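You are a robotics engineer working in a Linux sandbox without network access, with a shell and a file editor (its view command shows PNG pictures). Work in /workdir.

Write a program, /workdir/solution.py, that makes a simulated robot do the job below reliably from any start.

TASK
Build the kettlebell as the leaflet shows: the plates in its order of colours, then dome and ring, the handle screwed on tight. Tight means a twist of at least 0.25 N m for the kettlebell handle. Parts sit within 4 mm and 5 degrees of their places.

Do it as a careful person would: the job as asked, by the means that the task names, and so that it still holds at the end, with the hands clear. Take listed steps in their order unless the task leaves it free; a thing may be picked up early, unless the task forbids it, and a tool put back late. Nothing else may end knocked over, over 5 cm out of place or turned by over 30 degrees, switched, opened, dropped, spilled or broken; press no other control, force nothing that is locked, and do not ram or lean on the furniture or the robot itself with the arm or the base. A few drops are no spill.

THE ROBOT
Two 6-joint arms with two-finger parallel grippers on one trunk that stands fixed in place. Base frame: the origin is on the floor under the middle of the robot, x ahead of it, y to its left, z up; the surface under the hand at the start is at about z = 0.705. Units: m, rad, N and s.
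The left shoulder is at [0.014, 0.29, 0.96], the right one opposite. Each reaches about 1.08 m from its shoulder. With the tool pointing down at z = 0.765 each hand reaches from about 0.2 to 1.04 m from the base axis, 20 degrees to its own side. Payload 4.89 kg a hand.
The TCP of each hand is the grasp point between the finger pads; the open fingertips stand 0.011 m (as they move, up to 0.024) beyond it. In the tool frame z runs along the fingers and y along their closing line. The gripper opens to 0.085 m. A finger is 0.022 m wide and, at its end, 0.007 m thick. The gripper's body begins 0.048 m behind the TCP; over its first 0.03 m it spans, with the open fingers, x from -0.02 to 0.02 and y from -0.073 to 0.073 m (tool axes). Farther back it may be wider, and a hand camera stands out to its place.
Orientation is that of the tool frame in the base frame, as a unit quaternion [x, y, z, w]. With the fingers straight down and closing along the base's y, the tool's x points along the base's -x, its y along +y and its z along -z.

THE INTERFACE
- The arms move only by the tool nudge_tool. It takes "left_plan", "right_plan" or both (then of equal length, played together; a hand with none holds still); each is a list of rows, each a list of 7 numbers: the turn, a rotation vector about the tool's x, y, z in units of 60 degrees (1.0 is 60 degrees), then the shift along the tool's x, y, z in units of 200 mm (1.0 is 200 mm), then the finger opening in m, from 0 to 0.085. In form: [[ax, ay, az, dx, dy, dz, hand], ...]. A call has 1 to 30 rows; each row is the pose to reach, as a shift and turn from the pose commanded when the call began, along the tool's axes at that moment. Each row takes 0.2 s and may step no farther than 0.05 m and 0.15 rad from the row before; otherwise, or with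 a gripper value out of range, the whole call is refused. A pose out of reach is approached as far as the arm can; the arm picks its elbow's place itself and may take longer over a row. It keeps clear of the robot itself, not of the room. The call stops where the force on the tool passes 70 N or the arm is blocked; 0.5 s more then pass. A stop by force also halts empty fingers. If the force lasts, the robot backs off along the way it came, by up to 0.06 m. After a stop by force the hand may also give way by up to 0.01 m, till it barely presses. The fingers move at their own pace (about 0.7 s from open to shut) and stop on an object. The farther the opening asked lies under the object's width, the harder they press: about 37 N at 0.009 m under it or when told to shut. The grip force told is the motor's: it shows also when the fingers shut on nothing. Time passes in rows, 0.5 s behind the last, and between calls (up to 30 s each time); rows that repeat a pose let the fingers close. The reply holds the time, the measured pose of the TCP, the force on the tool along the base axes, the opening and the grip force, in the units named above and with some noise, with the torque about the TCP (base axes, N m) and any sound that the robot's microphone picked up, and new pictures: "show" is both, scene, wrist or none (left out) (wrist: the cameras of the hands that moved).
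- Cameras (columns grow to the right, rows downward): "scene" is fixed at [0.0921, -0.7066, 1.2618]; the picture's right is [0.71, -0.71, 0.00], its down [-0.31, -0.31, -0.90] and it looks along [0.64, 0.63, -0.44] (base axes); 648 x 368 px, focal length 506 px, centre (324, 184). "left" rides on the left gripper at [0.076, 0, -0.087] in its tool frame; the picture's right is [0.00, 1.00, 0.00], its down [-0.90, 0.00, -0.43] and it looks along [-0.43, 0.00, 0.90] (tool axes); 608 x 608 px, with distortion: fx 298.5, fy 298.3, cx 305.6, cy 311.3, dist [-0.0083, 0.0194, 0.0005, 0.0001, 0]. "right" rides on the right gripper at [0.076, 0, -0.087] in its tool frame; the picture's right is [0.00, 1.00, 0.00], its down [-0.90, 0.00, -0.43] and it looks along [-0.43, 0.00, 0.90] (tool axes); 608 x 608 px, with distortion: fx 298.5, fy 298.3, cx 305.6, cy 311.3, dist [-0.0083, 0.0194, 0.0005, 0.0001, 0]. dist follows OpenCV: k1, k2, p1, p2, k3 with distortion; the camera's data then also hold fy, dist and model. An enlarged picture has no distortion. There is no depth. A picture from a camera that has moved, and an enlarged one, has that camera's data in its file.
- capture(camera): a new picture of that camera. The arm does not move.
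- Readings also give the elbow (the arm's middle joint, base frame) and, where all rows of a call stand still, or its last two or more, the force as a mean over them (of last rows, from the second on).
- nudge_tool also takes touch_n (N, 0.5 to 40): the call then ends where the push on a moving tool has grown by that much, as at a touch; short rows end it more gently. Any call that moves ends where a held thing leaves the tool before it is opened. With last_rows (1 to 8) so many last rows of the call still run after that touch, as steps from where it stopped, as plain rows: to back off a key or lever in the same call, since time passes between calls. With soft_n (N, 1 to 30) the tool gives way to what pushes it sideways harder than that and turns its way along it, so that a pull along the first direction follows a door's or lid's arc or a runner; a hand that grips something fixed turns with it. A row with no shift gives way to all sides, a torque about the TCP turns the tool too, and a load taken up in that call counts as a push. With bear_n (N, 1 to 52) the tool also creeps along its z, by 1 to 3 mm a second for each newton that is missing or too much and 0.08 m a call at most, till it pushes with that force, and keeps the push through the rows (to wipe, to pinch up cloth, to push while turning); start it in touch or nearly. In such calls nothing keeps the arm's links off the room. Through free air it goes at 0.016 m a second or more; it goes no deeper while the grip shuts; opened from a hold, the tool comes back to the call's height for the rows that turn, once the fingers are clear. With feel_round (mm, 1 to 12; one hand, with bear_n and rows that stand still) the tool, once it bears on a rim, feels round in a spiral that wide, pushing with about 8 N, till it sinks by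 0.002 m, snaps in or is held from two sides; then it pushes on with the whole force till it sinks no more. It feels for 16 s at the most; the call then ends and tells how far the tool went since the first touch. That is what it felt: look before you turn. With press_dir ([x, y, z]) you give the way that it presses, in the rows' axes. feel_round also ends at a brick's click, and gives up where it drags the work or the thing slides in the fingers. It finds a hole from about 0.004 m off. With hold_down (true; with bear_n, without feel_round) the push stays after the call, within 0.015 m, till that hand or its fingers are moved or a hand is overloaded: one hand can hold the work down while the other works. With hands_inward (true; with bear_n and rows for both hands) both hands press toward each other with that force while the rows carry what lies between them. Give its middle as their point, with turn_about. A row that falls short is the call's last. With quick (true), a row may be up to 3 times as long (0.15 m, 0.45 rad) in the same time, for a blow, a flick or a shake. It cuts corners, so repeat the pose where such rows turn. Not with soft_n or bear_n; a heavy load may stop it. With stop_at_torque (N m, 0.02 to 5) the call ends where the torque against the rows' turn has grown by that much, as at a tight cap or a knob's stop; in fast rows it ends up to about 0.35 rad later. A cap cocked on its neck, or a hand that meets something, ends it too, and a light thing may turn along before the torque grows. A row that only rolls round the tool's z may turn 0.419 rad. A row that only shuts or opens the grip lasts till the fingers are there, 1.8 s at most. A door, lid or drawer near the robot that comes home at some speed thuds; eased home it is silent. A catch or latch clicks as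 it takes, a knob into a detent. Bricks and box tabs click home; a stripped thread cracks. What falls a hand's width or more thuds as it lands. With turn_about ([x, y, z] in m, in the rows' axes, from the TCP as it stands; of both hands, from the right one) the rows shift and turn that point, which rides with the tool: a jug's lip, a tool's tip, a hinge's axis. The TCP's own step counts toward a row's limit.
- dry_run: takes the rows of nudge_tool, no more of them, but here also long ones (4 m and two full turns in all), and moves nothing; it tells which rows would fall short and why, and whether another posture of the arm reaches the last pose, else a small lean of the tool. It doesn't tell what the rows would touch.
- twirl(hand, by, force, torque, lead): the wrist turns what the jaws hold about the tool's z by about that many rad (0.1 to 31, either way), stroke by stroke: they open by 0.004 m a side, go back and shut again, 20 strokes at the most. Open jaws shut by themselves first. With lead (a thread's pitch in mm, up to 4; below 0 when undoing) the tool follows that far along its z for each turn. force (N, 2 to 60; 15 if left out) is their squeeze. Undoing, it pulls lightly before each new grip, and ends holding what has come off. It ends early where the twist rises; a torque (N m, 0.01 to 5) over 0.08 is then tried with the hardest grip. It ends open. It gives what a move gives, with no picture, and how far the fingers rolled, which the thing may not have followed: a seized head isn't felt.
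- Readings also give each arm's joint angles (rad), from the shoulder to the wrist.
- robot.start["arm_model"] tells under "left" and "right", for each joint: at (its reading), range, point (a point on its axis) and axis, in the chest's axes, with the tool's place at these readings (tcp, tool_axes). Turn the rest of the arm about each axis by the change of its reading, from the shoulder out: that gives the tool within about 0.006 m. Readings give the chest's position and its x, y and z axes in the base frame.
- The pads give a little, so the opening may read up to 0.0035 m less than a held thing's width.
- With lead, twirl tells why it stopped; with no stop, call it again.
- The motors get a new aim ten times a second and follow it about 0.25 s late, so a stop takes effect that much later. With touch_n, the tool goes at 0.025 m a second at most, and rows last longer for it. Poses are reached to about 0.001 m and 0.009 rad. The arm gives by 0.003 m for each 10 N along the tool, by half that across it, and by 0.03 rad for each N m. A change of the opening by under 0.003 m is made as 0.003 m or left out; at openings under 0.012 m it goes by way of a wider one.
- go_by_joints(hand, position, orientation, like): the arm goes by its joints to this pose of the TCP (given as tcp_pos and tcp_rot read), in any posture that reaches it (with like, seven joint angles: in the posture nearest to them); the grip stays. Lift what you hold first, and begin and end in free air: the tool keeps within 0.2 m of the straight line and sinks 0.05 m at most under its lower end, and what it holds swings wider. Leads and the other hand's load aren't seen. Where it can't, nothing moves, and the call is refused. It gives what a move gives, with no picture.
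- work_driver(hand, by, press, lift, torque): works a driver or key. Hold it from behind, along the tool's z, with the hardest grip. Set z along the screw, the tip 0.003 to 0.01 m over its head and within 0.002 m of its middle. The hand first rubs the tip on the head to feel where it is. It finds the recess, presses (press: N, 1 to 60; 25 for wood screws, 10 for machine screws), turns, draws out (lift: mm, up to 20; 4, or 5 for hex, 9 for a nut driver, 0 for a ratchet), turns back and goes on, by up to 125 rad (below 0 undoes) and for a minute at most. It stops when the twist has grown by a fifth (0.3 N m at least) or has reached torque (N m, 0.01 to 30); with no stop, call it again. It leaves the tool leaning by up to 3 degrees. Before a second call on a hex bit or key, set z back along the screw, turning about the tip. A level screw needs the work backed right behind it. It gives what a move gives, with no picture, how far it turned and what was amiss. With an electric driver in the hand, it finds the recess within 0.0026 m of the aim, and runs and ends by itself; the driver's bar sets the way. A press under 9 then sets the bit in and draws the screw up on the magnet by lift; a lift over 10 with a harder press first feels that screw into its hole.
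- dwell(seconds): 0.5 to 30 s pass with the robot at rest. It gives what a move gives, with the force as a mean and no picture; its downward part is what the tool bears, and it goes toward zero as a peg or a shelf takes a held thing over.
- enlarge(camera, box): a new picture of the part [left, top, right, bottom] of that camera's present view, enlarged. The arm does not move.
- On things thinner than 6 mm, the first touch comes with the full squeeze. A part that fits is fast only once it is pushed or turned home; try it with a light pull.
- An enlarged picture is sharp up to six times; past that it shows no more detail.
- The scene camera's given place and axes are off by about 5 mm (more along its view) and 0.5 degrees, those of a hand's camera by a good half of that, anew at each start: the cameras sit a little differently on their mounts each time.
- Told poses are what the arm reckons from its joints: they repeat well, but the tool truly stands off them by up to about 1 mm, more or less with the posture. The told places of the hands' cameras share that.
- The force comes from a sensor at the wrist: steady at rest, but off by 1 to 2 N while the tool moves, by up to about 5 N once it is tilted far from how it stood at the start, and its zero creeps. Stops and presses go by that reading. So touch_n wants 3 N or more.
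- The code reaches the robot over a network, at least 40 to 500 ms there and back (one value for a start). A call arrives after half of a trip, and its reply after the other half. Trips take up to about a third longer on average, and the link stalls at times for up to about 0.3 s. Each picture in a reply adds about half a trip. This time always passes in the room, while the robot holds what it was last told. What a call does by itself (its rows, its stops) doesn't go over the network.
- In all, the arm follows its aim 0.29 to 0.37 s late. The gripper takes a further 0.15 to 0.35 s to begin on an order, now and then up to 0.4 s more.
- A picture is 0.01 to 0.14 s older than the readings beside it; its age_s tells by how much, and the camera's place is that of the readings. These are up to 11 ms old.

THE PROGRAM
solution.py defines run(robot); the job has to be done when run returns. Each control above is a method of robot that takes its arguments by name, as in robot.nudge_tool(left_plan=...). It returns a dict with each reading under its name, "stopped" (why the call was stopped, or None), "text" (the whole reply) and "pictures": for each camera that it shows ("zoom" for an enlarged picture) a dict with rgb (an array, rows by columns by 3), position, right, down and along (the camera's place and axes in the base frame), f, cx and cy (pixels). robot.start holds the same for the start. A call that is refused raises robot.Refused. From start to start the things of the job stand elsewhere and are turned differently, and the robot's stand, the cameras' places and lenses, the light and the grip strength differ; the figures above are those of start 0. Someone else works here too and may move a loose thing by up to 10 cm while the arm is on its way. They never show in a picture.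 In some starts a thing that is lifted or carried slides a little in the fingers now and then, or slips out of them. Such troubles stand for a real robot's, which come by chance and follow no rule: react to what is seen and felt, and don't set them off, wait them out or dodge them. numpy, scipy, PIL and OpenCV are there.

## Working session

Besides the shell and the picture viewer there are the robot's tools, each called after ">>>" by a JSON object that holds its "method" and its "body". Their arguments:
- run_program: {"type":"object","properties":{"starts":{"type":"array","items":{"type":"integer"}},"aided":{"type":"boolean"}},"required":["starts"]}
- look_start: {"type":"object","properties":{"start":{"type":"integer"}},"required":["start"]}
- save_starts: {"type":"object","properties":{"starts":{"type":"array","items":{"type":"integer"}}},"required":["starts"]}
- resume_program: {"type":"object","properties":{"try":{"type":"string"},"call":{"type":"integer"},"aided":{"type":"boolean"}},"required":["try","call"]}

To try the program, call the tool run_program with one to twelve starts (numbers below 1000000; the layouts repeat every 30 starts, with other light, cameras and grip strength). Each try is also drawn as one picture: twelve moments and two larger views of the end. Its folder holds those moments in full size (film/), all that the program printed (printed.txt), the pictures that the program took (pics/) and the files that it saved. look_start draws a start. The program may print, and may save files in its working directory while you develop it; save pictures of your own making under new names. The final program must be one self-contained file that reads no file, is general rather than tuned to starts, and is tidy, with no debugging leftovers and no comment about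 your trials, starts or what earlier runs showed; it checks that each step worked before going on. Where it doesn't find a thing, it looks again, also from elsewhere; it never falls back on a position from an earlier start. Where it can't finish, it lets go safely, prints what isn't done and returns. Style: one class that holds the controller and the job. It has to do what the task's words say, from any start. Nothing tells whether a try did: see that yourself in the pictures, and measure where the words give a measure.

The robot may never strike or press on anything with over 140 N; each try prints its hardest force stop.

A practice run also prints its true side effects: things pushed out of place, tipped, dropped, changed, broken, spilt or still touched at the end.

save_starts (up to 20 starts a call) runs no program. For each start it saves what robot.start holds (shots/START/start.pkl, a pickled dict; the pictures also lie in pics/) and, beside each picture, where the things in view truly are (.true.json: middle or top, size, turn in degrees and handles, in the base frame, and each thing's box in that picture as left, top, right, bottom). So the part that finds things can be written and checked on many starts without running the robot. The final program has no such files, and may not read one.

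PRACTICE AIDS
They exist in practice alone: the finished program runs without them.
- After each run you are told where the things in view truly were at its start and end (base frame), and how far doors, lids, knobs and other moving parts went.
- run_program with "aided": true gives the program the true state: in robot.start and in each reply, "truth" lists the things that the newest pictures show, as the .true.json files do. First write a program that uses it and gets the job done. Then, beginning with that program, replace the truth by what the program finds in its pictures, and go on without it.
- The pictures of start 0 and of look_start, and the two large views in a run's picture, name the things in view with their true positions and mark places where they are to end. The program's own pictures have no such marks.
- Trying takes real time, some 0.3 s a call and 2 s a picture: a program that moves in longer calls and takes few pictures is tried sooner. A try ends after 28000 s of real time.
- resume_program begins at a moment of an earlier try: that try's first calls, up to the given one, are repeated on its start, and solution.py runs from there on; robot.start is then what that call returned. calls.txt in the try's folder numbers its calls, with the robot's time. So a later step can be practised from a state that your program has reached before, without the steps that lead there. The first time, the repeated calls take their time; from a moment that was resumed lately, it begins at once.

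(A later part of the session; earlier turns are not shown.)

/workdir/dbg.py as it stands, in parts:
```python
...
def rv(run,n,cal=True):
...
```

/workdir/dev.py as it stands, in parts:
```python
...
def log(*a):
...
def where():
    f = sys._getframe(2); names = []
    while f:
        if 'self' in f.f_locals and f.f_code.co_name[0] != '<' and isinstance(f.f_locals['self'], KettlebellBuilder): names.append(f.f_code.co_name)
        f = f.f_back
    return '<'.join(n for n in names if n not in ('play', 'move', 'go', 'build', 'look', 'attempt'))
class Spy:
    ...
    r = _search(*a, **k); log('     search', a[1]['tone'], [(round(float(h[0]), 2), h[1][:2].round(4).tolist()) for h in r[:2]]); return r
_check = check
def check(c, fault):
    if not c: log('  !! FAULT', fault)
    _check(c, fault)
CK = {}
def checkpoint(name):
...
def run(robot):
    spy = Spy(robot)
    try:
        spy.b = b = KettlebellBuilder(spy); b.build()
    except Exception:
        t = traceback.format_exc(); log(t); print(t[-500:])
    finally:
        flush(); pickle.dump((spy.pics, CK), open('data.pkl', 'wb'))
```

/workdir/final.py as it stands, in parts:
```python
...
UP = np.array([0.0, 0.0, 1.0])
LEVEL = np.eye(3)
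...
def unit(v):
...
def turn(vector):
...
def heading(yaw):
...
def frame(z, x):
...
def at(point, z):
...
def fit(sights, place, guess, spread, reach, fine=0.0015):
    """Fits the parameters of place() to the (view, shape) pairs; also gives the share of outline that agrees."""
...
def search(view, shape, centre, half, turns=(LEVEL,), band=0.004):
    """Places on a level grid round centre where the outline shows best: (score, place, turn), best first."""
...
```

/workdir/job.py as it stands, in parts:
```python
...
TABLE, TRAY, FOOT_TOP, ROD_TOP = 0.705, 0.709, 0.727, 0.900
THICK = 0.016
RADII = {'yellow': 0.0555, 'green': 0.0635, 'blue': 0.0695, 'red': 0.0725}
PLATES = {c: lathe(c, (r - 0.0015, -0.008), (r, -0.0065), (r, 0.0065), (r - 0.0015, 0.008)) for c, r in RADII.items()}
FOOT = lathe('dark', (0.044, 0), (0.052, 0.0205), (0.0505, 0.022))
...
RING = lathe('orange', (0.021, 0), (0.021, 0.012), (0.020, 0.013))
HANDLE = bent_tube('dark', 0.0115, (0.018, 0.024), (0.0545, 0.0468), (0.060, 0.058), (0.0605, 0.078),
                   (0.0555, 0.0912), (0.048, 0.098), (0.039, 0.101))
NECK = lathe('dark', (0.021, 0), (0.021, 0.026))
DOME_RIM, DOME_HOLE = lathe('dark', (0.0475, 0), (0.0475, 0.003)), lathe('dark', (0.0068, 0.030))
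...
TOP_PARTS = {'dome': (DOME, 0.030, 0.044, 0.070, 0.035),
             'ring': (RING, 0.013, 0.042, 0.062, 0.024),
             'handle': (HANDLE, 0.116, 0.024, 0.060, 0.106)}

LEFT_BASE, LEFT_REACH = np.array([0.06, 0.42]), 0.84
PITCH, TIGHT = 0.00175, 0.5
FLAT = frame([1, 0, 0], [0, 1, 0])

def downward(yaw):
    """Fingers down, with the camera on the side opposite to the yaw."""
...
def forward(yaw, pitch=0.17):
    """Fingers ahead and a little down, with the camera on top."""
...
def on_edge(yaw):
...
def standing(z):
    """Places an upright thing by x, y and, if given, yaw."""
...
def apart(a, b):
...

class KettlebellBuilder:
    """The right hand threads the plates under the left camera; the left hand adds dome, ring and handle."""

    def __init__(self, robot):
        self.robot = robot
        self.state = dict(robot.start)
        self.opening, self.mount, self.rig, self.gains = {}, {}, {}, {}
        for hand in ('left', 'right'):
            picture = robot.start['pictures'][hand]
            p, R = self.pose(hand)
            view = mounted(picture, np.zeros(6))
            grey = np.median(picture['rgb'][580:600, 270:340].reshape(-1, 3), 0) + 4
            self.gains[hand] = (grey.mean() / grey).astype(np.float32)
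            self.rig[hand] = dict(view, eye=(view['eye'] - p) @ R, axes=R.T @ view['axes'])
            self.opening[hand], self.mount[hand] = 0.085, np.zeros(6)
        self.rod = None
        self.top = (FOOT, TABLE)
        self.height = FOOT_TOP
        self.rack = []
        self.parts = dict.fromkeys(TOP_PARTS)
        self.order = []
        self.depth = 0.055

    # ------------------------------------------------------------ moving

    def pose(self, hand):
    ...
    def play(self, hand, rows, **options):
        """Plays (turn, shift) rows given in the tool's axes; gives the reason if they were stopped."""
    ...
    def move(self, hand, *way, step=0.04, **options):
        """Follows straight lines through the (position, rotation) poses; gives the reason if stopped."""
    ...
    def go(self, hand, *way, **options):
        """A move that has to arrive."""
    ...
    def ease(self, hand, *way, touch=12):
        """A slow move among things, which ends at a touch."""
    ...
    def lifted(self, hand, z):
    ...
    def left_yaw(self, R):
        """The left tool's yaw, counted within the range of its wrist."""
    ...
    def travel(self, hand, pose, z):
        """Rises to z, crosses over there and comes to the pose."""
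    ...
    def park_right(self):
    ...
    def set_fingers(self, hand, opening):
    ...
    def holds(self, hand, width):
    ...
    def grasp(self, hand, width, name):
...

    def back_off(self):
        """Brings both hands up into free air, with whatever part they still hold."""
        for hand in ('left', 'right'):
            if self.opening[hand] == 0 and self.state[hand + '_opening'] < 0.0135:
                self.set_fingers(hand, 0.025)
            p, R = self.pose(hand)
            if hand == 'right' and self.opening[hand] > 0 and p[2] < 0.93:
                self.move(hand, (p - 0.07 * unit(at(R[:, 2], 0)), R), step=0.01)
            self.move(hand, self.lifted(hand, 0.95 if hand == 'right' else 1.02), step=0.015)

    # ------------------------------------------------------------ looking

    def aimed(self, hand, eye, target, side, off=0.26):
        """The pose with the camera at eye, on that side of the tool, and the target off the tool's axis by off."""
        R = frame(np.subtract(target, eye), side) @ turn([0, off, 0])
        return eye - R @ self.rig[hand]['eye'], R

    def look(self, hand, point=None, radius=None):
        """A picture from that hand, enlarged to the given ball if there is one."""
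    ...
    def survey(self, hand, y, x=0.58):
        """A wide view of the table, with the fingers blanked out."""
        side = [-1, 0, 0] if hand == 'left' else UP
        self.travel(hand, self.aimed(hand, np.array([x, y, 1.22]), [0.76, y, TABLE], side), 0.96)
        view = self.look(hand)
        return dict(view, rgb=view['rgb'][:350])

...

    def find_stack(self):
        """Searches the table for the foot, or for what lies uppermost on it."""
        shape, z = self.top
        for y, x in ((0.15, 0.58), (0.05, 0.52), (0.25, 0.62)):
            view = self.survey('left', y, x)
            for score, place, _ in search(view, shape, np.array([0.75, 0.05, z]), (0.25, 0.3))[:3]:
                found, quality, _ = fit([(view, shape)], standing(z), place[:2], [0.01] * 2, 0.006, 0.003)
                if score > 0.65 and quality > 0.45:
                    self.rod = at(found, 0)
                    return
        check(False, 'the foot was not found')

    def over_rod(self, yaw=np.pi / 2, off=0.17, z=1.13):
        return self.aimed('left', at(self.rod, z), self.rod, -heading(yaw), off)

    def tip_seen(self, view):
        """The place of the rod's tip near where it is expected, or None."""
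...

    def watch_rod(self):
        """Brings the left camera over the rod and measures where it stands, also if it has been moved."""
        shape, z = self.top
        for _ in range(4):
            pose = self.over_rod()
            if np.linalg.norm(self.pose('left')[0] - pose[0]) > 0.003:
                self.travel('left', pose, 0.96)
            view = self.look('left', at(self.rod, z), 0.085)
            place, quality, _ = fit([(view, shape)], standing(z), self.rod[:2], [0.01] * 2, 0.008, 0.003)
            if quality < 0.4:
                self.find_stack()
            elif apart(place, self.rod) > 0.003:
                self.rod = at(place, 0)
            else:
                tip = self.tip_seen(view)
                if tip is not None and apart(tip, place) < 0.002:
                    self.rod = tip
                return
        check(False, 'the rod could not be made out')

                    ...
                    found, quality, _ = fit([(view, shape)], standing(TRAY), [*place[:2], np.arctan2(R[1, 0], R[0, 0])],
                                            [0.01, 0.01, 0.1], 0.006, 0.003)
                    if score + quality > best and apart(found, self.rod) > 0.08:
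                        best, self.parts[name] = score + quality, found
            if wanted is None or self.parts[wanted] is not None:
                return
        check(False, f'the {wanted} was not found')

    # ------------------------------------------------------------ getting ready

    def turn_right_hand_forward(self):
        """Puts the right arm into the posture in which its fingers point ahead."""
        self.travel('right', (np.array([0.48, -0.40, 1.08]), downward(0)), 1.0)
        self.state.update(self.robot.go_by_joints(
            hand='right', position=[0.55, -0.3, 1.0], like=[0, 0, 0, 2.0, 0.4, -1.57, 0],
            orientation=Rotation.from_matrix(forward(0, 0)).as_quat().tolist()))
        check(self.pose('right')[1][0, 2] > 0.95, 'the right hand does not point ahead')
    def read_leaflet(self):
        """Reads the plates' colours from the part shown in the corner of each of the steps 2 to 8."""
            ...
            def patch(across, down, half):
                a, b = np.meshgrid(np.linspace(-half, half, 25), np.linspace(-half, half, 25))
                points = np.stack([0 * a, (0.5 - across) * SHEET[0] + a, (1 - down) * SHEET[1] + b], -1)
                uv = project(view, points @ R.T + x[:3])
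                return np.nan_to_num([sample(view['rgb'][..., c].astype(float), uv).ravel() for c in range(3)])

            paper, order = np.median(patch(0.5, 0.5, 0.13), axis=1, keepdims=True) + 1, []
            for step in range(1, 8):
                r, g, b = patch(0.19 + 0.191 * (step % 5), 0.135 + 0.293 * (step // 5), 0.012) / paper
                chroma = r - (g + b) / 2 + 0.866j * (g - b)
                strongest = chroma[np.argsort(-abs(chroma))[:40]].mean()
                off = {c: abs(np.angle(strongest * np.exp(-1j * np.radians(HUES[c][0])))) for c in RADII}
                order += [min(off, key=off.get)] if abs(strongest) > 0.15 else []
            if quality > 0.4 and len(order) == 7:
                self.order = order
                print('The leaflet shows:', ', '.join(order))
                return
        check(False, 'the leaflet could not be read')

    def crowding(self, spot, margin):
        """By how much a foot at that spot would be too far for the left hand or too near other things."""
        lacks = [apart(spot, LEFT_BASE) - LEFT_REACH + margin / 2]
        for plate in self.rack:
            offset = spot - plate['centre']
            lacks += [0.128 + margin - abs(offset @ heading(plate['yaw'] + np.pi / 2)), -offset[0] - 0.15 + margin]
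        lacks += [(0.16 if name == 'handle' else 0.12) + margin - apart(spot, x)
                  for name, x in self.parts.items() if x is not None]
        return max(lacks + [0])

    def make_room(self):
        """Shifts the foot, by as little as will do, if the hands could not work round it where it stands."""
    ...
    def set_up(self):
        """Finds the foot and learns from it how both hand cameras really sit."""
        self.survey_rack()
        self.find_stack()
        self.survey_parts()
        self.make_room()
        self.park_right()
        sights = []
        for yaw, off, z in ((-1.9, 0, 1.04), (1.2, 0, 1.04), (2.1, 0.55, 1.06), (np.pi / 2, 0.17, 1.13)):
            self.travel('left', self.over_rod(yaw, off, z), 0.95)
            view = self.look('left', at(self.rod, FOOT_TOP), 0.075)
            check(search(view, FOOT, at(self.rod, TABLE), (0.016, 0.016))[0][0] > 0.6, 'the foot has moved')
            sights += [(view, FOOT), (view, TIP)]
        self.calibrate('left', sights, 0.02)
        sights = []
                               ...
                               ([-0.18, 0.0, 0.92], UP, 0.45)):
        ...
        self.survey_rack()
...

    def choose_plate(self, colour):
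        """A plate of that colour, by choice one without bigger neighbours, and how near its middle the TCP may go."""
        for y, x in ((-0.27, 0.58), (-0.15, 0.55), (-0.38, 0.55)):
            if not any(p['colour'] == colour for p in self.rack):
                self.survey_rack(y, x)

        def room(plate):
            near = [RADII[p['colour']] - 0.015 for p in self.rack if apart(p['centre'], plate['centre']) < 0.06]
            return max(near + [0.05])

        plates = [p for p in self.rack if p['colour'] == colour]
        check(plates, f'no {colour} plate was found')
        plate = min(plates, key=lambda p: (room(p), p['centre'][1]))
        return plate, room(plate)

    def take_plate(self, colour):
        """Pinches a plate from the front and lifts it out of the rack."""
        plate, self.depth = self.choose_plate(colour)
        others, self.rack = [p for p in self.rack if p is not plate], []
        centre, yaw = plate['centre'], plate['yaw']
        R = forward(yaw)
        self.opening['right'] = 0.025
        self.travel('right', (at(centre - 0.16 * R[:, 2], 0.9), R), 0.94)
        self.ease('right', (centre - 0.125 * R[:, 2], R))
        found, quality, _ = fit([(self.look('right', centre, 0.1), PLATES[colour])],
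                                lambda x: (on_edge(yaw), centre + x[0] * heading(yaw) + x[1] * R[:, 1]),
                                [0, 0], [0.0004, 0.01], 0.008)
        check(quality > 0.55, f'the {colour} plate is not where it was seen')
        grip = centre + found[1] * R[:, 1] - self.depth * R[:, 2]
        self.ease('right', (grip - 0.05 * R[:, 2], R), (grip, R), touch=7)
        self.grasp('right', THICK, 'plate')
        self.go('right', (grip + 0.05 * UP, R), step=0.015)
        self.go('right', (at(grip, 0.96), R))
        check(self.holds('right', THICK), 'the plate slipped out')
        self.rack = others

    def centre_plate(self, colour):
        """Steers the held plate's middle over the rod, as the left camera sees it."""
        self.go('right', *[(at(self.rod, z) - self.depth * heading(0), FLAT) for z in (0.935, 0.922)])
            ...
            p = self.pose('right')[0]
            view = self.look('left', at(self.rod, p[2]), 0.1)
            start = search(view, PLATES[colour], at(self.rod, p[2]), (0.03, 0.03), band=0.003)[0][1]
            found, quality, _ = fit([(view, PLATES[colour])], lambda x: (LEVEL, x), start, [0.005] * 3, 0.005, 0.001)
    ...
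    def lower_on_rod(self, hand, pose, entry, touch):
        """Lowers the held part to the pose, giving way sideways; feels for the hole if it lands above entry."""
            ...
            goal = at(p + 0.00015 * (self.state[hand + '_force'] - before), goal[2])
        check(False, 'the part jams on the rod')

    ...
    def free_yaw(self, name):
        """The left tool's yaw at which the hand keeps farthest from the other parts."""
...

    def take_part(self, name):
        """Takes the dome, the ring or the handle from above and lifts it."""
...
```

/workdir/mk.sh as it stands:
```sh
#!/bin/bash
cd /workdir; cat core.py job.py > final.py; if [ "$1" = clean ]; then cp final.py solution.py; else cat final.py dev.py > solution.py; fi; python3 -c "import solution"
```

```bash
cd /workdir; cp job.py job_v1.py; cat > tmp/edit1.py <<'EOF'
s=open('job.py').read()
def rep(a,b,cnt=1):
    global s
    assert s.count(a)==cnt,(s.count(a),a)
    s=s.replace(a,b)
def between(a,b,new):
    global s
    i=s.index(a); j=s.index(b,i) if b else len(s)
    s=s[:i]+new+s[j:]

rep("'handle': (HANDLE, 0.116, 0.024, 0.060, 0.106)}","'handle': (HANDLE, 0.116, 0.024, 0.060, 0.104)}")
rep("""LEFT_BASE, LEFT_REACH = np.array([0.06, 0.42]), 0.84
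PITCH, TIGHT = 0.00175, 0.5
""","""LEFT_BASE, LEFT_REACH, RIGHT_NEAREST = np.array([0.06, 0.42]), 0.84, 0.49
TIGHT = 0.5
""")
rep("""        self.depth = 0.055
""","""        self.depth = 0.055
        self.taken_at = {}
        self.misses = []
""")
between("    def back_off(self):","    # ------------------------------------------------------------ looking",'''    def back_off(self):
        """Brings both hands up into free air, with whatever part they still hold."""
        for hand in ('left', 'right'):
            if self.opening[hand] == 0 and self.state[hand + '_opening'] < 0.0135:
                self.set_fingers(hand, 0.025)
            p, R = self.pose(hand)
            if hand == 'right' and self.opening[hand] > 0 and p[2] < 0.93:
                back = np.clip(p[0] - RIGHT_NEAREST, 0, 0.07)
                self.move(hand, (p - back * unit(at(R[:, 2], 0)), R), step=0.01)
            self.move(hand, self.lifted(hand, 0.95 if hand == 'right' else 1.03), step=0.015)

''')
rep("[0.76, y, TABLE], side), 0.96)","[0.76, y, TABLE], side, 0.1), 0.96)")
between("    def find_stack(self):","    def over_rod(",'''    def spot(self, view, shape, centre, shun=None):
        """The best match (x, y, yaw) for an upright thing round centre, or None."""
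        turns = [turn(UP * a) for a in np.radians(np.arange(0, 180, 10) if shape is HANDLE else [0])]
        best, match = 1.12, None
        for score, place, R in search(view, shape, centre, (0.25, 0.3), turns)[:6]:
            found, quality, _ = fit([(view, shape)], standing(centre[2]), [*place[:2], np.arctan2(R[1, 0], R[0, 0])],
                                    [0.01, 0.01, 0.1], 0.006, 0.003)
            merit = score + quality - 0.3 * sum(s is shape and apart(x, found) < 0.02 for s, x in self.misses)
            if merit > best and (shun is None or apart(found, shun) > 0.08):
                best, match = merit, found
        return match

    def find_stack(self, hand='left'):
        """Searches the table for the foot, or for what lies uppermost on it, and gives that thing's place."""
        shape, z = self.top
        for y, x in ((0.1, 0.58), (0.0, 0.52), (0.2, 0.62)):
            place = self.spot(self.survey(hand, y if hand == 'left' else -y, x), shape, np.array([0.75, 0.05, z]))
            if place is not None:
                self.rod = at(place, 0)
                return place
        raise RuntimeError('the foot was not found')

''')
between("    def watch_rod(self):","    # ------------------------------------------------------------ getting ready",'''    def beside_rod(self):
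        return self.aimed('right', at(self.rod, 1.08) - 0.26 * heading(0.2), at(self.rod, 0.95), UP)

    def view_rod(self, hand, z, radius):
        """A close view of the rod at that height: from above with the left hand, from the side with the right."""
        pose = self.over_rod() if hand == 'left' else self.beside_rod()
        if np.linalg.norm(self.pose(hand)[0] - pose[0]) > 0.003:
            self.travel(hand, pose, 0.96)
        return self.look(hand, at(self.rod, z), radius)

    def watch_rod(self, hand='left'):
        """Measures where the rod stands, also if it has been moved."""
        shape, z = self.top
        for _ in range(4):
            view = self.view_rod(hand, z, 0.085)
            place, quality, _ = fit([(view, shape)], standing(z), self.rod[:2], [0.01] * 2, 0.008, 0.003)
            if quality < 0.4:
                self.find_stack(hand)
            elif apart(place, self.rod) > 0.003:
                self.rod = at(place, 0)
            else:
                tip = self.tip_seen(view) if hand == 'left' else None
                if tip is not None and apart(tip, place) < 0.002:
                    self.rod = tip
                return
        raise RuntimeError('the rod could not be made out')

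    def survey_rack(self, y=-0.27, x=0.58):
        """Lists the plates that stand on edge: the best row of them, and clear ones outside it."""
        view, hits, seen = self.survey('right', y, x), [], []
        turns = [on_edge(a) for a in np.radians(np.arange(-40, 41, 10))]
        for colour, shape in PLATES.items():
            z, tried = TRAY + RADII[colour], []
            for score, place, R in search(view, shape, np.array([0.75, -0.25, z]), (0.25, 0.3), turns):
                if score > 0.4 and all(apart(place, other) > 0.05 for other in tried):
                    tried.append(place)
                    found, quality, _ = fit([(view, shape)], lambda p: (on_edge(p[2]), at(p, z)),
                                            [*place[:2], np.arctan2(-R[0, 2], R[1, 2])], [0.01, 0.01, 0.1],
                                            0.006, 0.002)
                    if quality > 0.3:
                        hits.append(Plate(colour, at(found, z), found[2], score + quality))
        for plate in sorted(hits, key=lambda p: -p.merit):
            if not any(abs(p.offset(plate.centre)[0]) < 0.11 and abs(p.offset(plate.centre)[1]) < 0.022 for p in seen):
                seen.append(plate)

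        def row_of(first):
            return [p for p in seen if (abs(first.offset(p.centre)) < [0.03, 0.26]).all() and abs(p.yaw - first.yaw) < 0.15]

        row = max(map(row_of, seen), key=lambda plates: sum(p.merit for p in plates), default=[])
        self.rack = row + [p for p in seen if p not in row and p.merit > 1.4]
        if row:
            yaw = np.median([p.yaw for p in row])
            line = np.median([p.centre @ heading(yaw) for p in row])
            for plate in row:
                plate.yaw, plate.centre = yaw, plate.centre + heading(yaw) * (line - plate.centre @ heading(yaw))

    def survey_parts(self, wanted=None):
        """Finds the dome, the ring and the handle, as far as they are not yet on the rod."""
        for y, x in ((0.3, 0.58), (0.2, 0.66), (0.42, 0.54), (0.05, 0.56)):
            view = self.survey('left', y, x)
            for name in self.parts:
                self.parts[name] = self.spot(view, TOP_PARTS[name][0], np.array([0.75, y, TRAY]), shun=self.rod)
            if wanted is None or self.parts[wanted] is not None:
                return
        raise RuntimeError(f'the {wanted} was not found')

''')
rep('''class KettlebellBuilder:''','''class Plate:
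    def __init__(self, colour, centre, yaw, merit):
        self.colour, self.centre, self.yaw, self.merit = colour, centre, yaw, merit

    def offset(self, point):
        return ((point - self.centre) @ turn(UP * self.yaw))[:2]


class KettlebellBuilder:''')
rep('''                r, g, b = patch(0.19 + 0.191 * (step % 5), 0.135 + 0.293 * (step // 5), 0.012) / paper
                chroma = r - (g + b) / 2 + 0.866j * (g - b)
''','''                r, g, b = rgb = patch(0.188 + 0.191 * (step % 5), 0.133 + 0.287 * (step // 5), 0.01) / paper
                chroma = (r - (g + b) / 2 + 0.866j * (g - b)) / (rgb.max(0) + 0.1)
''')
rep("abs(strongest) > 0.15","abs(strongest) > 0.17")
rep("""        check(False, 'the leaflet could not be read')""","""        raise RuntimeError('the leaflet could not be read')""")
rep('''        lacks = [apart(spot, LEFT_BASE) - LEFT_REACH + margin / 2]
        for plate in self.rack:
            offset = spot - plate['centre']
            lacks += [0.128 + margin - abs(offset @ heading(plate['yaw'] + np.pi / 2)), -offset[0] - 0.15 + margin]
''','''        lacks = [apart(spot, LEFT_BASE) - LEFT_REACH + margin / 2, RIGHT_NEAREST + 0.11 + margin - spot[0]]
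        for plate in self.rack:
            lacks += [0.128 + margin - abs(plate.offset(spot)[1]), plate.centre[0] - 0.15 + margin - spot[0]]
''')
rep('''            check(search(view, FOOT, at(self.rod, TABLE), (0.016, 0.016))[0][0] > 0.6, 'the foot has moved')
''','''            score = search(view, FOOT, at(self.rod, TABLE), (0.016, 0.016))[0][0]
            self.expect(score > 0.6, FOOT, self.rod, 'the foot is not where it was seen')
''')
rep('''    def find_stack(self, hand''','''    def expect(self, there, shape, place, fault):
        """A check by a closer look; a place that fails it counts for less in later searches."""
        if not there:
            self.misses.append((shape, place))
        check(there, fault)

    def find_stack(self, hand''')
between("    def choose_plate(self, colour):","    def centre_plate(",'''    def choose_plate(self, colour):
        """A plate of that colour, by choice one without bigger neighbours, and how near its middle the TCP may go."""
        for y, x in ((-0.27, 0.58), (-0.15, 0.55), (-0.38, 0.55)):
            if not any(p.colour == colour for p in self.rack):
                self.survey_rack(y, x)

        def room(plate):
            return max([RADII[p.colour] - 0.015 for p in self.rack if apart(p.centre, plate.centre) < 0.06] + [0.05])

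        plates = [p for p in self.rack if p.colour == colour]
        check(plates, f'no {colour} plate was found')
        plate = min(plates, key=lambda p: (room(p), p.centre[1]))
        return plate, room(plate)

    def take_plate(self, colour):
        """Pinches a plate from the front and lifts it out of the rack."""
        plate, self.depth = self.choose_plate(colour)
        others, self.rack = [p for p in self.rack if p is not plate], []
        centre, R = plate.centre, forward(plate.yaw)
        self.opening['right'] = 0.025
        self.travel('right', (at(centre - 0.15 * R[:, 2], 0.9), R), 0.94)
        self.ease('right', (centre - 0.125 * R[:, 2], R))
        (aside,), quality, _ = fit([(self.look('right', centre, 0.1), PLATES[colour])],
                                   lambda x: (on_edge(plate.yaw), centre + x[0] * R[:, 1]), [0], [0.01], 0.008)
        check(quality > 0.5, f'the {colour} plate is not where it was seen')
        grip = centre + aside * R[:, 1] - self.depth * R[:, 2]
        if self.move('right', (grip - 0.05 * R[:, 2], R), (grip, R), step=0.02, touch_n=7):
            check(apart(self.pose('right')[0], grip) < 0.006, 'something is in the way of the fingers')
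            grip = self.pose('right')[0] - 0.0015 * R[:, 2]
            self.go('right', (grip, R))
        self.grasp('right', THICK, 'plate')
        self.taken_at['right'] = grip, R
        self.go('right', (grip + 0.05 * UP, R), step=0.015)
        self.go('right', (at(grip, 0.96), R))
        check(self.holds('right', THICK), 'the plate slipped out')
        self.rack = others

''')
rep("(0.03, 0.03), band=0.003)[0][1]","(0.06, 0.06), band=0.003)[0][1]")
rep("view = self.look('left', at(self.rod, p[2]), 0.1)","view = self.look('left', at(self.rod, p[2]), 0.11)")
rep("""        check(False, 'the part jams on the rod')""","""        raise RuntimeError('the part jams on the rod')""")
between("    def take_part(self, name):",None,'''    def grip_part(self, name, z):
        """Takes a closer look at the part, which stands at that height, and grips it from above."""
        shape, _, width, opening, rise = TOP_PARTS[name]
        place, R = self.parts[name], downward(self.free_yaw(name))
        self.opening['left'] = opening
        self.travel('left', (self.in_reach(place, max(0.96, z + rise + 0.05)), R), 0.96)
        self.go('left', (at(place, max(0.88, z + rise + 0.05)), R))
        if shape is not HANDLE:
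            self.ease('left', (at(place, z + 0.1), R))
        found, quality, _ = fit([(self.look('left'), shape)], standing(z), place, [0.01, 0.01, 0.1], 0.008, 0.002)
        self.expect(quality > 0.52, shape, place, f'the {name} is not where it was seen')
        self.parts[name] = found
        grip, R = at(found, z + rise), downward(self.free_yaw(name)) if shape is HANDLE else R
        self.ease('left', (grip + 0.045 * UP, R), (grip, R), touch=8)
        self.grasp('left', width, name)

    def in_reach(self, place, z):
        """That place at height z, drawn in as far as the left arm needs up there."""
        return at(place, z) + unit(at(LEFT_BASE - place[:2], 0)) * max(apart(place, LEFT_BASE) - LEFT_REACH, 0)

    def take_part(self, name):
        """Finds the dome, the ring or the handle and lifts it."""
        _, _, width, _, rise = TOP_PARTS[name]
        self.make_room()
        self.park_right()
        self.survey_parts(name)
        self.grip_part(name, TRAY)
        grip, R = self.taken_at['left'] = self.pose('left')
        self.go('left', (grip + 0.04 * UP, R), step=0.015)
        self.go('left', (self.in_reach(grip, 0.84 + rise), R))
        check(self.holds('left', width), f'the {name} slipped out')

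    def held_place(self, name, view):
        """The middle of the held part's underside, and the part's lean about the fingers' closing line."""
        rise = TOP_PARTS[name][4]
        p, R = self.pose('left')
        upright = frame(UP, np.cross(UP, R[:, 1]))

        def place(x):
            Q = upright @ turn([0, x[3], 0])
            return Q, p + upright @ x[:3] - rise * Q[:, 2]

        shapes = {'handle': [HANDLE, NECK], 'dome': [DOME_RIM, DOME_HOLE], 'ring': [RING]}[name]
        spread = [0.005, 0.0001 if name == 'handle' else 0.001, 0.005, 0.05]
        x, quality, _ = fit([(view, s) for s in shapes], place, np.zeros(4), spread, 0.012)
        check(quality > 0.25 and self.holds('left', TOP_PARTS[name][2]), f'the {name} is not seen in the hand')
        return place(x)[1], turn(upright[:, 1] * x[3])

    def set_on_rod(self, name, look, rest):
        """Brings the held part upright over the rod, as look() shows it, and lowers its underside to rest."""
        for _ in range(3):
            under, lean = self.held_place(name, look())
            p, R = self.pose('left')
            level = lean[2, 2] > np.cos(0.05)
            arm, R = (p - under, R) if level else ((p - under) @ lean, lean.T @ R)
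            if name == 'handle':
                arm = arm - R[:, 1] * (arm @ R[:, 1])
            self.go('left', (at(self.rod, ROD_TOP + 0.008) + arm, R))
            if level:
                break
        self.lower_on_rod('left', (at(self.rod, rest) + arm, R), ROD_TOP - 0.004 + arm[2], 6)
        check(self.holds('left', TOP_PARTS[name][2]), f'the {name} slipped out')

    def add_cap(self, name):
        """Puts the dome or the ring on the rod."""
        _, _, width, opening, rise = TOP_PARTS[name]
        if not self.holds('left', width):
            self.take_part(name)
        self.watch_rod()
        self.go('left', (at(self.rod, ROD_TOP + 0.018 + rise), downward(np.pi / 2)))
        self.set_on_rod(name, lambda: self.look('left'), self.height - 0.003)
        self.set_fingers('left', opening)

    def add_handle(self):
        """Sets the handle on the rod's thread, as the right camera sees it from the side."""
        _, _, width, _, rise = TOP_PARTS['handle']
        if not self.holds('left', width):
            self.watch_rod()
            self.take_part('handle')
        z = ROD_TOP + 0.024 + rise
        self.travel('left', (at(self.rod, z), downward(np.pi / 2 + 0.2)), z)
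        self.watch_rod('right')
        self.go('left', (at(self.rod, z), downward(np.pi / 2 + 0.2)))
        self.set_on_rod('handle', lambda: self.view_rod('right', 0.95, 0.13), self.height + 0.002)
        self.top = (HANDLE, self.height + 0.003)

    def twist(self, angle, step, **options):
        """Turns the left hand clockwise about the rod."""
        p, R = self.pose('left')
        n = int(angle / step) + 1
        rows = [(-UP @ R * angle * k / n, np.zeros(3)) for k in range(1, n + 1)]
        return self.play('left', rows, turn_about=((at(self.rod, p[2]) - p) @ R).tolist(), **options)

    def screw_handle(self):
        """Turns the handle by half turns till it resists, then tightens it in small steps."""
        _, _, width, opening, rise = TOP_PARTS['handle']
        if not self.holds('left', width):
            self.parts['handle'] = self.find_stack()
            self.grip_part('handle', self.top[1])
            self.rod = at(self.pose('left')[0], 0)
        try:
            for _ in range(14):
                angle = np.clip(self.state['left_joint angles'][-1] + 2.55, 0.2, 4.1)
                stopped = self.twist(angle, 0.14, bear_n=6, stop_at_torque=0.2)
                check(self.holds('left', width), 'the handle left the fingers')
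                if stopped:
                    break
                self.set_fingers('left', opening)
                yaw, grip = self.left_yaw(self.pose('left')[1]), at(self.rod, self.top[1] + rise)
                self.go('left', *[(grip + 0.046 * UP, downward(yaw + a)) for a in (0, np.pi / 2, np.pi)])
                self.ease('left', (grip, downward(yaw + np.pi)))
                self.grasp('left', width, 'handle')
            for _ in range(16):
                self.twist(0.03, 0.02)
                self.state.update(self.robot.dwell(seconds=0.6))
                self.torque = self.state['left_moment'][2]
                if self.torque > TIGHT:
                    break
        finally:
            self.set_fingers('left', opening)
        p, R = self.pose('left')
        self.go('left', (p + 0.046 * UP, R))
        self.parts['handle'] = np.append(self.rod[:2], self.left_yaw(R))

    # ------------------------------------------------------------ the job

    def seated(self, hand, shape, z, height):
        """Checks from above that the part lies on the stack, and then counts it in."""
        if self.opening[hand] == 0:
            return False
        found, quality, _ = fit([(self.view_rod('left', z, 0.085), shape)], lambda x: (LEVEL, x), at(self.rod, z),
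                                [0.005, 0.005, 0.02], 0.005, 0.002)
        if quality < 0.4 or apart(found, self.rod) > 0.004 or abs(found[2] - z) > 0.012:
            return False
        self.top, self.height = (shape, z), self.height + height
        return True

    def screwed_home(self):
        """Checks that the handle took the twist and, from the side, that it sits on the ring."""
        if self.torque < 0.7 * TIGHT:
            return False
        view = self.view_rod('right', 0.93, 0.11)
        (z, _), quality, _ = fit([(view, HANDLE), (view, NECK)], lambda x: (turn(UP * x[1]), at(self.rod, x[0])),
                                 [self.height, self.parts['handle'][2]], [0.005, 0.1], 0.006)
        return quality > 0.25 and abs(z - self.height) < 0.004

    def attempt(self, what, step, *args, done=None):
        """Runs a step till it has worked; done, if given, checks that from the outside."""
        for again in range(6):
            try:
                if again:
                    self.back_off()
                    if done and done():
                        return
                step(*args)
                check(done is None or done(), 'it does not sit in its place')
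                return
            except (RuntimeError, self.robot.Refused) as fault:
                print(f'Trouble with {what}: {fault}.')
        raise RuntimeError(what)

    def put_back(self):
        """Sets down what the hands still hold, where it was taken from."""
        for hand, (p, R) in self.taken_at.items():
            if self.opening[hand] == 0 and self.state[hand + '_opening'] > 0.0135:
                self.travel(hand, (p + 0.06 * UP, R), max(p[2] + 0.15, 0.96))
                self.move(hand, (p - 0.004 * UP, R), step=0.02, touch_n=6)
                self.set_fingers(hand, self.state[hand + '_opening'] + (0.009 if hand == 'right' else 0.02))

    def clear_hands(self):
        self.back_off()
        self.put_back()
        self.back_off()
        self.park_right()
        self.travel('left', (np.array([0.52, 0.35, 1.08]), downward(0)), 1.03)

    def build(self):
        self.attempt('turning the right hand', self.turn_right_hand_forward)
        self.attempt('reading the leaflet', self.read_leaflet)
        self.attempt('finding the foot', self.set_up)
        for number, colour in enumerate(self.order, 1):
            self.attempt(f'plate {number} ({colour})', self.add_plate, colour,
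                         done=lambda: self.seated('right', PLATES[colour], self.height + THICK / 2, THICK))
        for name in ('dome', 'ring'):
            shape, height = TOP_PARTS[name][:2]
            self.attempt(f'the {name}', self.add_cap, name, done=lambda: self.seated('left', shape, self.height, height))
            del self.parts[name]
        self.attempt('setting on the handle', self.add_handle)
        self.attempt('screwing the handle tight', self.screw_handle, done=self.screwed_home)

    def run(self):
        try:
            self.build()
            print(f'The kettlebell is built; its handle took a twist of {self.torque:.2f} N m.')
        except RuntimeError as step:
            print(f'Not done: {step} and all the steps after it.')
        try:
            self.clear_hands()
        except (RuntimeError, self.robot.Refused) as fault:
            print(f'The hands could not be fully drawn back: {fault}.')


def run(robot):
    KettlebellBuilder(robot).run()
''')
rep("""        self.misses = []
""","""        self.misses = []
        self.torque = 0.0
""")
open('job.py','w').write(s)
d=open('dev.py').read()
d=d.replace("b.build()","b.run()").replace("'build', 'look'","'build', 'run', 'look'")
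d=d.replace("""_check = check
def check(c, fault):
    if not c: log('  !! FAULT', fault)
    _check(c, fault)
""","""_print = print
def print(*a):
    log('  !!', *a); _print(*a)
""").replace("log(t); print(t[-500:])","log(t); _print(t[-500:])")
open('dev.py','w').write(d)
EOF
python3 tmp/edit1.py && ./mk.sh && python3 -m pyflakes final.py; grep -n "plate\['\|p\['" job.py; grep -n "PITCH\|side_pose" job.py
```

```text
python3.13: No module named pyflakes
```

```bash
cd /workdir; python3 - <<'EOF'
s=open('job.py').read()
a="""            if name == 'handle':
                arm = arm - R[:, 1] * (arm @ R[:, 1])
"""
assert a in s
open('job.py','w').write(s.replace(a,''))
EOF
./mk.sh; cat > t10.py <<'EOF'
from dbg import *
import final as F
class Fake(F.KettlebellBuilder):
    def __init__(s,vs): s.vs=list(vs); s.misses=[]
    def travel(s,*a): pass
    def aimed(s,*a): pass
    def look(s,*a): return s.vs.pop(0)
for st in (0,7,22): Fake([rv(f'013_start{st}',k) for k in (4,5)]).read_leaflet()
for st in (18,25,11):
    r=f'013_start{st}'; k=[k for k,p in rv(r,None).items() if 'survey_rack' in p['where']][1]
    f=Fake([rv(r,k)]); f.survey_rack(); print([(p.colour[0],p.centre[:2].round(3).tolist(),round(float(p.yaw),2)) for p in f.rack])
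EOF
python3 t10.py
```

```text
The leaflet shows: yellow, green, blue, red, blue, green, yellow
The leaflet shows: yellow, green, blue, red, blue, green, yellow
The leaflet shows: yellow, green, blue, red, blue, green, yellow
[('b', [0.655, -0.304], -0.02), ('g', [0.654, -0.341], -0.02), ('g', [0.656, -0.223], -0.02), ('y', [0.655, -0.261], -0.02), ('b', [0.658, -0.109], -0.02), ('y', [0.658, -0.145], -0.02), ('r', [0.657, -0.176], -0.02)]
[('y', [0.851, -0.316], -0.0), ('r', [0.851, -0.235], -0.0), ('b', [0.851, -0.355], -0.0), ('g', [0.851, -0.275], -0.0), ('g', [0.851, -0.392], -0.0), ('b', [0.852, -0.161], -0.0), ('y', [0.851, -0.19], -0.0)]
[('b', [0.758, -0.304], -0.02), ('g', [0.757, -0.341], -0.02), ('g', [0.76, -0.222], -0.02), ('y', [0.759, -0.261], -0.02), ('b', [0.762, -0.109], -0.02), ('r', [0.76, -0.183], -0.02), ('y', [0.761, -0.143], -0.02)]
```

```bash
cd /workdir; sed -i 's/centre + x\[0\] \* R\[:, 1\]), \[0\], \[0.01\], 0.008)/centre + x[0] * R[:, 1]), [0], [0.02], 0.016)/' job.py; grep -n "\[0\], \[0.02\], 0.016" job.py; ./mk.sh
```

```text
456:                                   lambda x: (on_edge(plate.yaw), centre + x[0] * R[:, 1]), [0], [0.02], 0.016)
```

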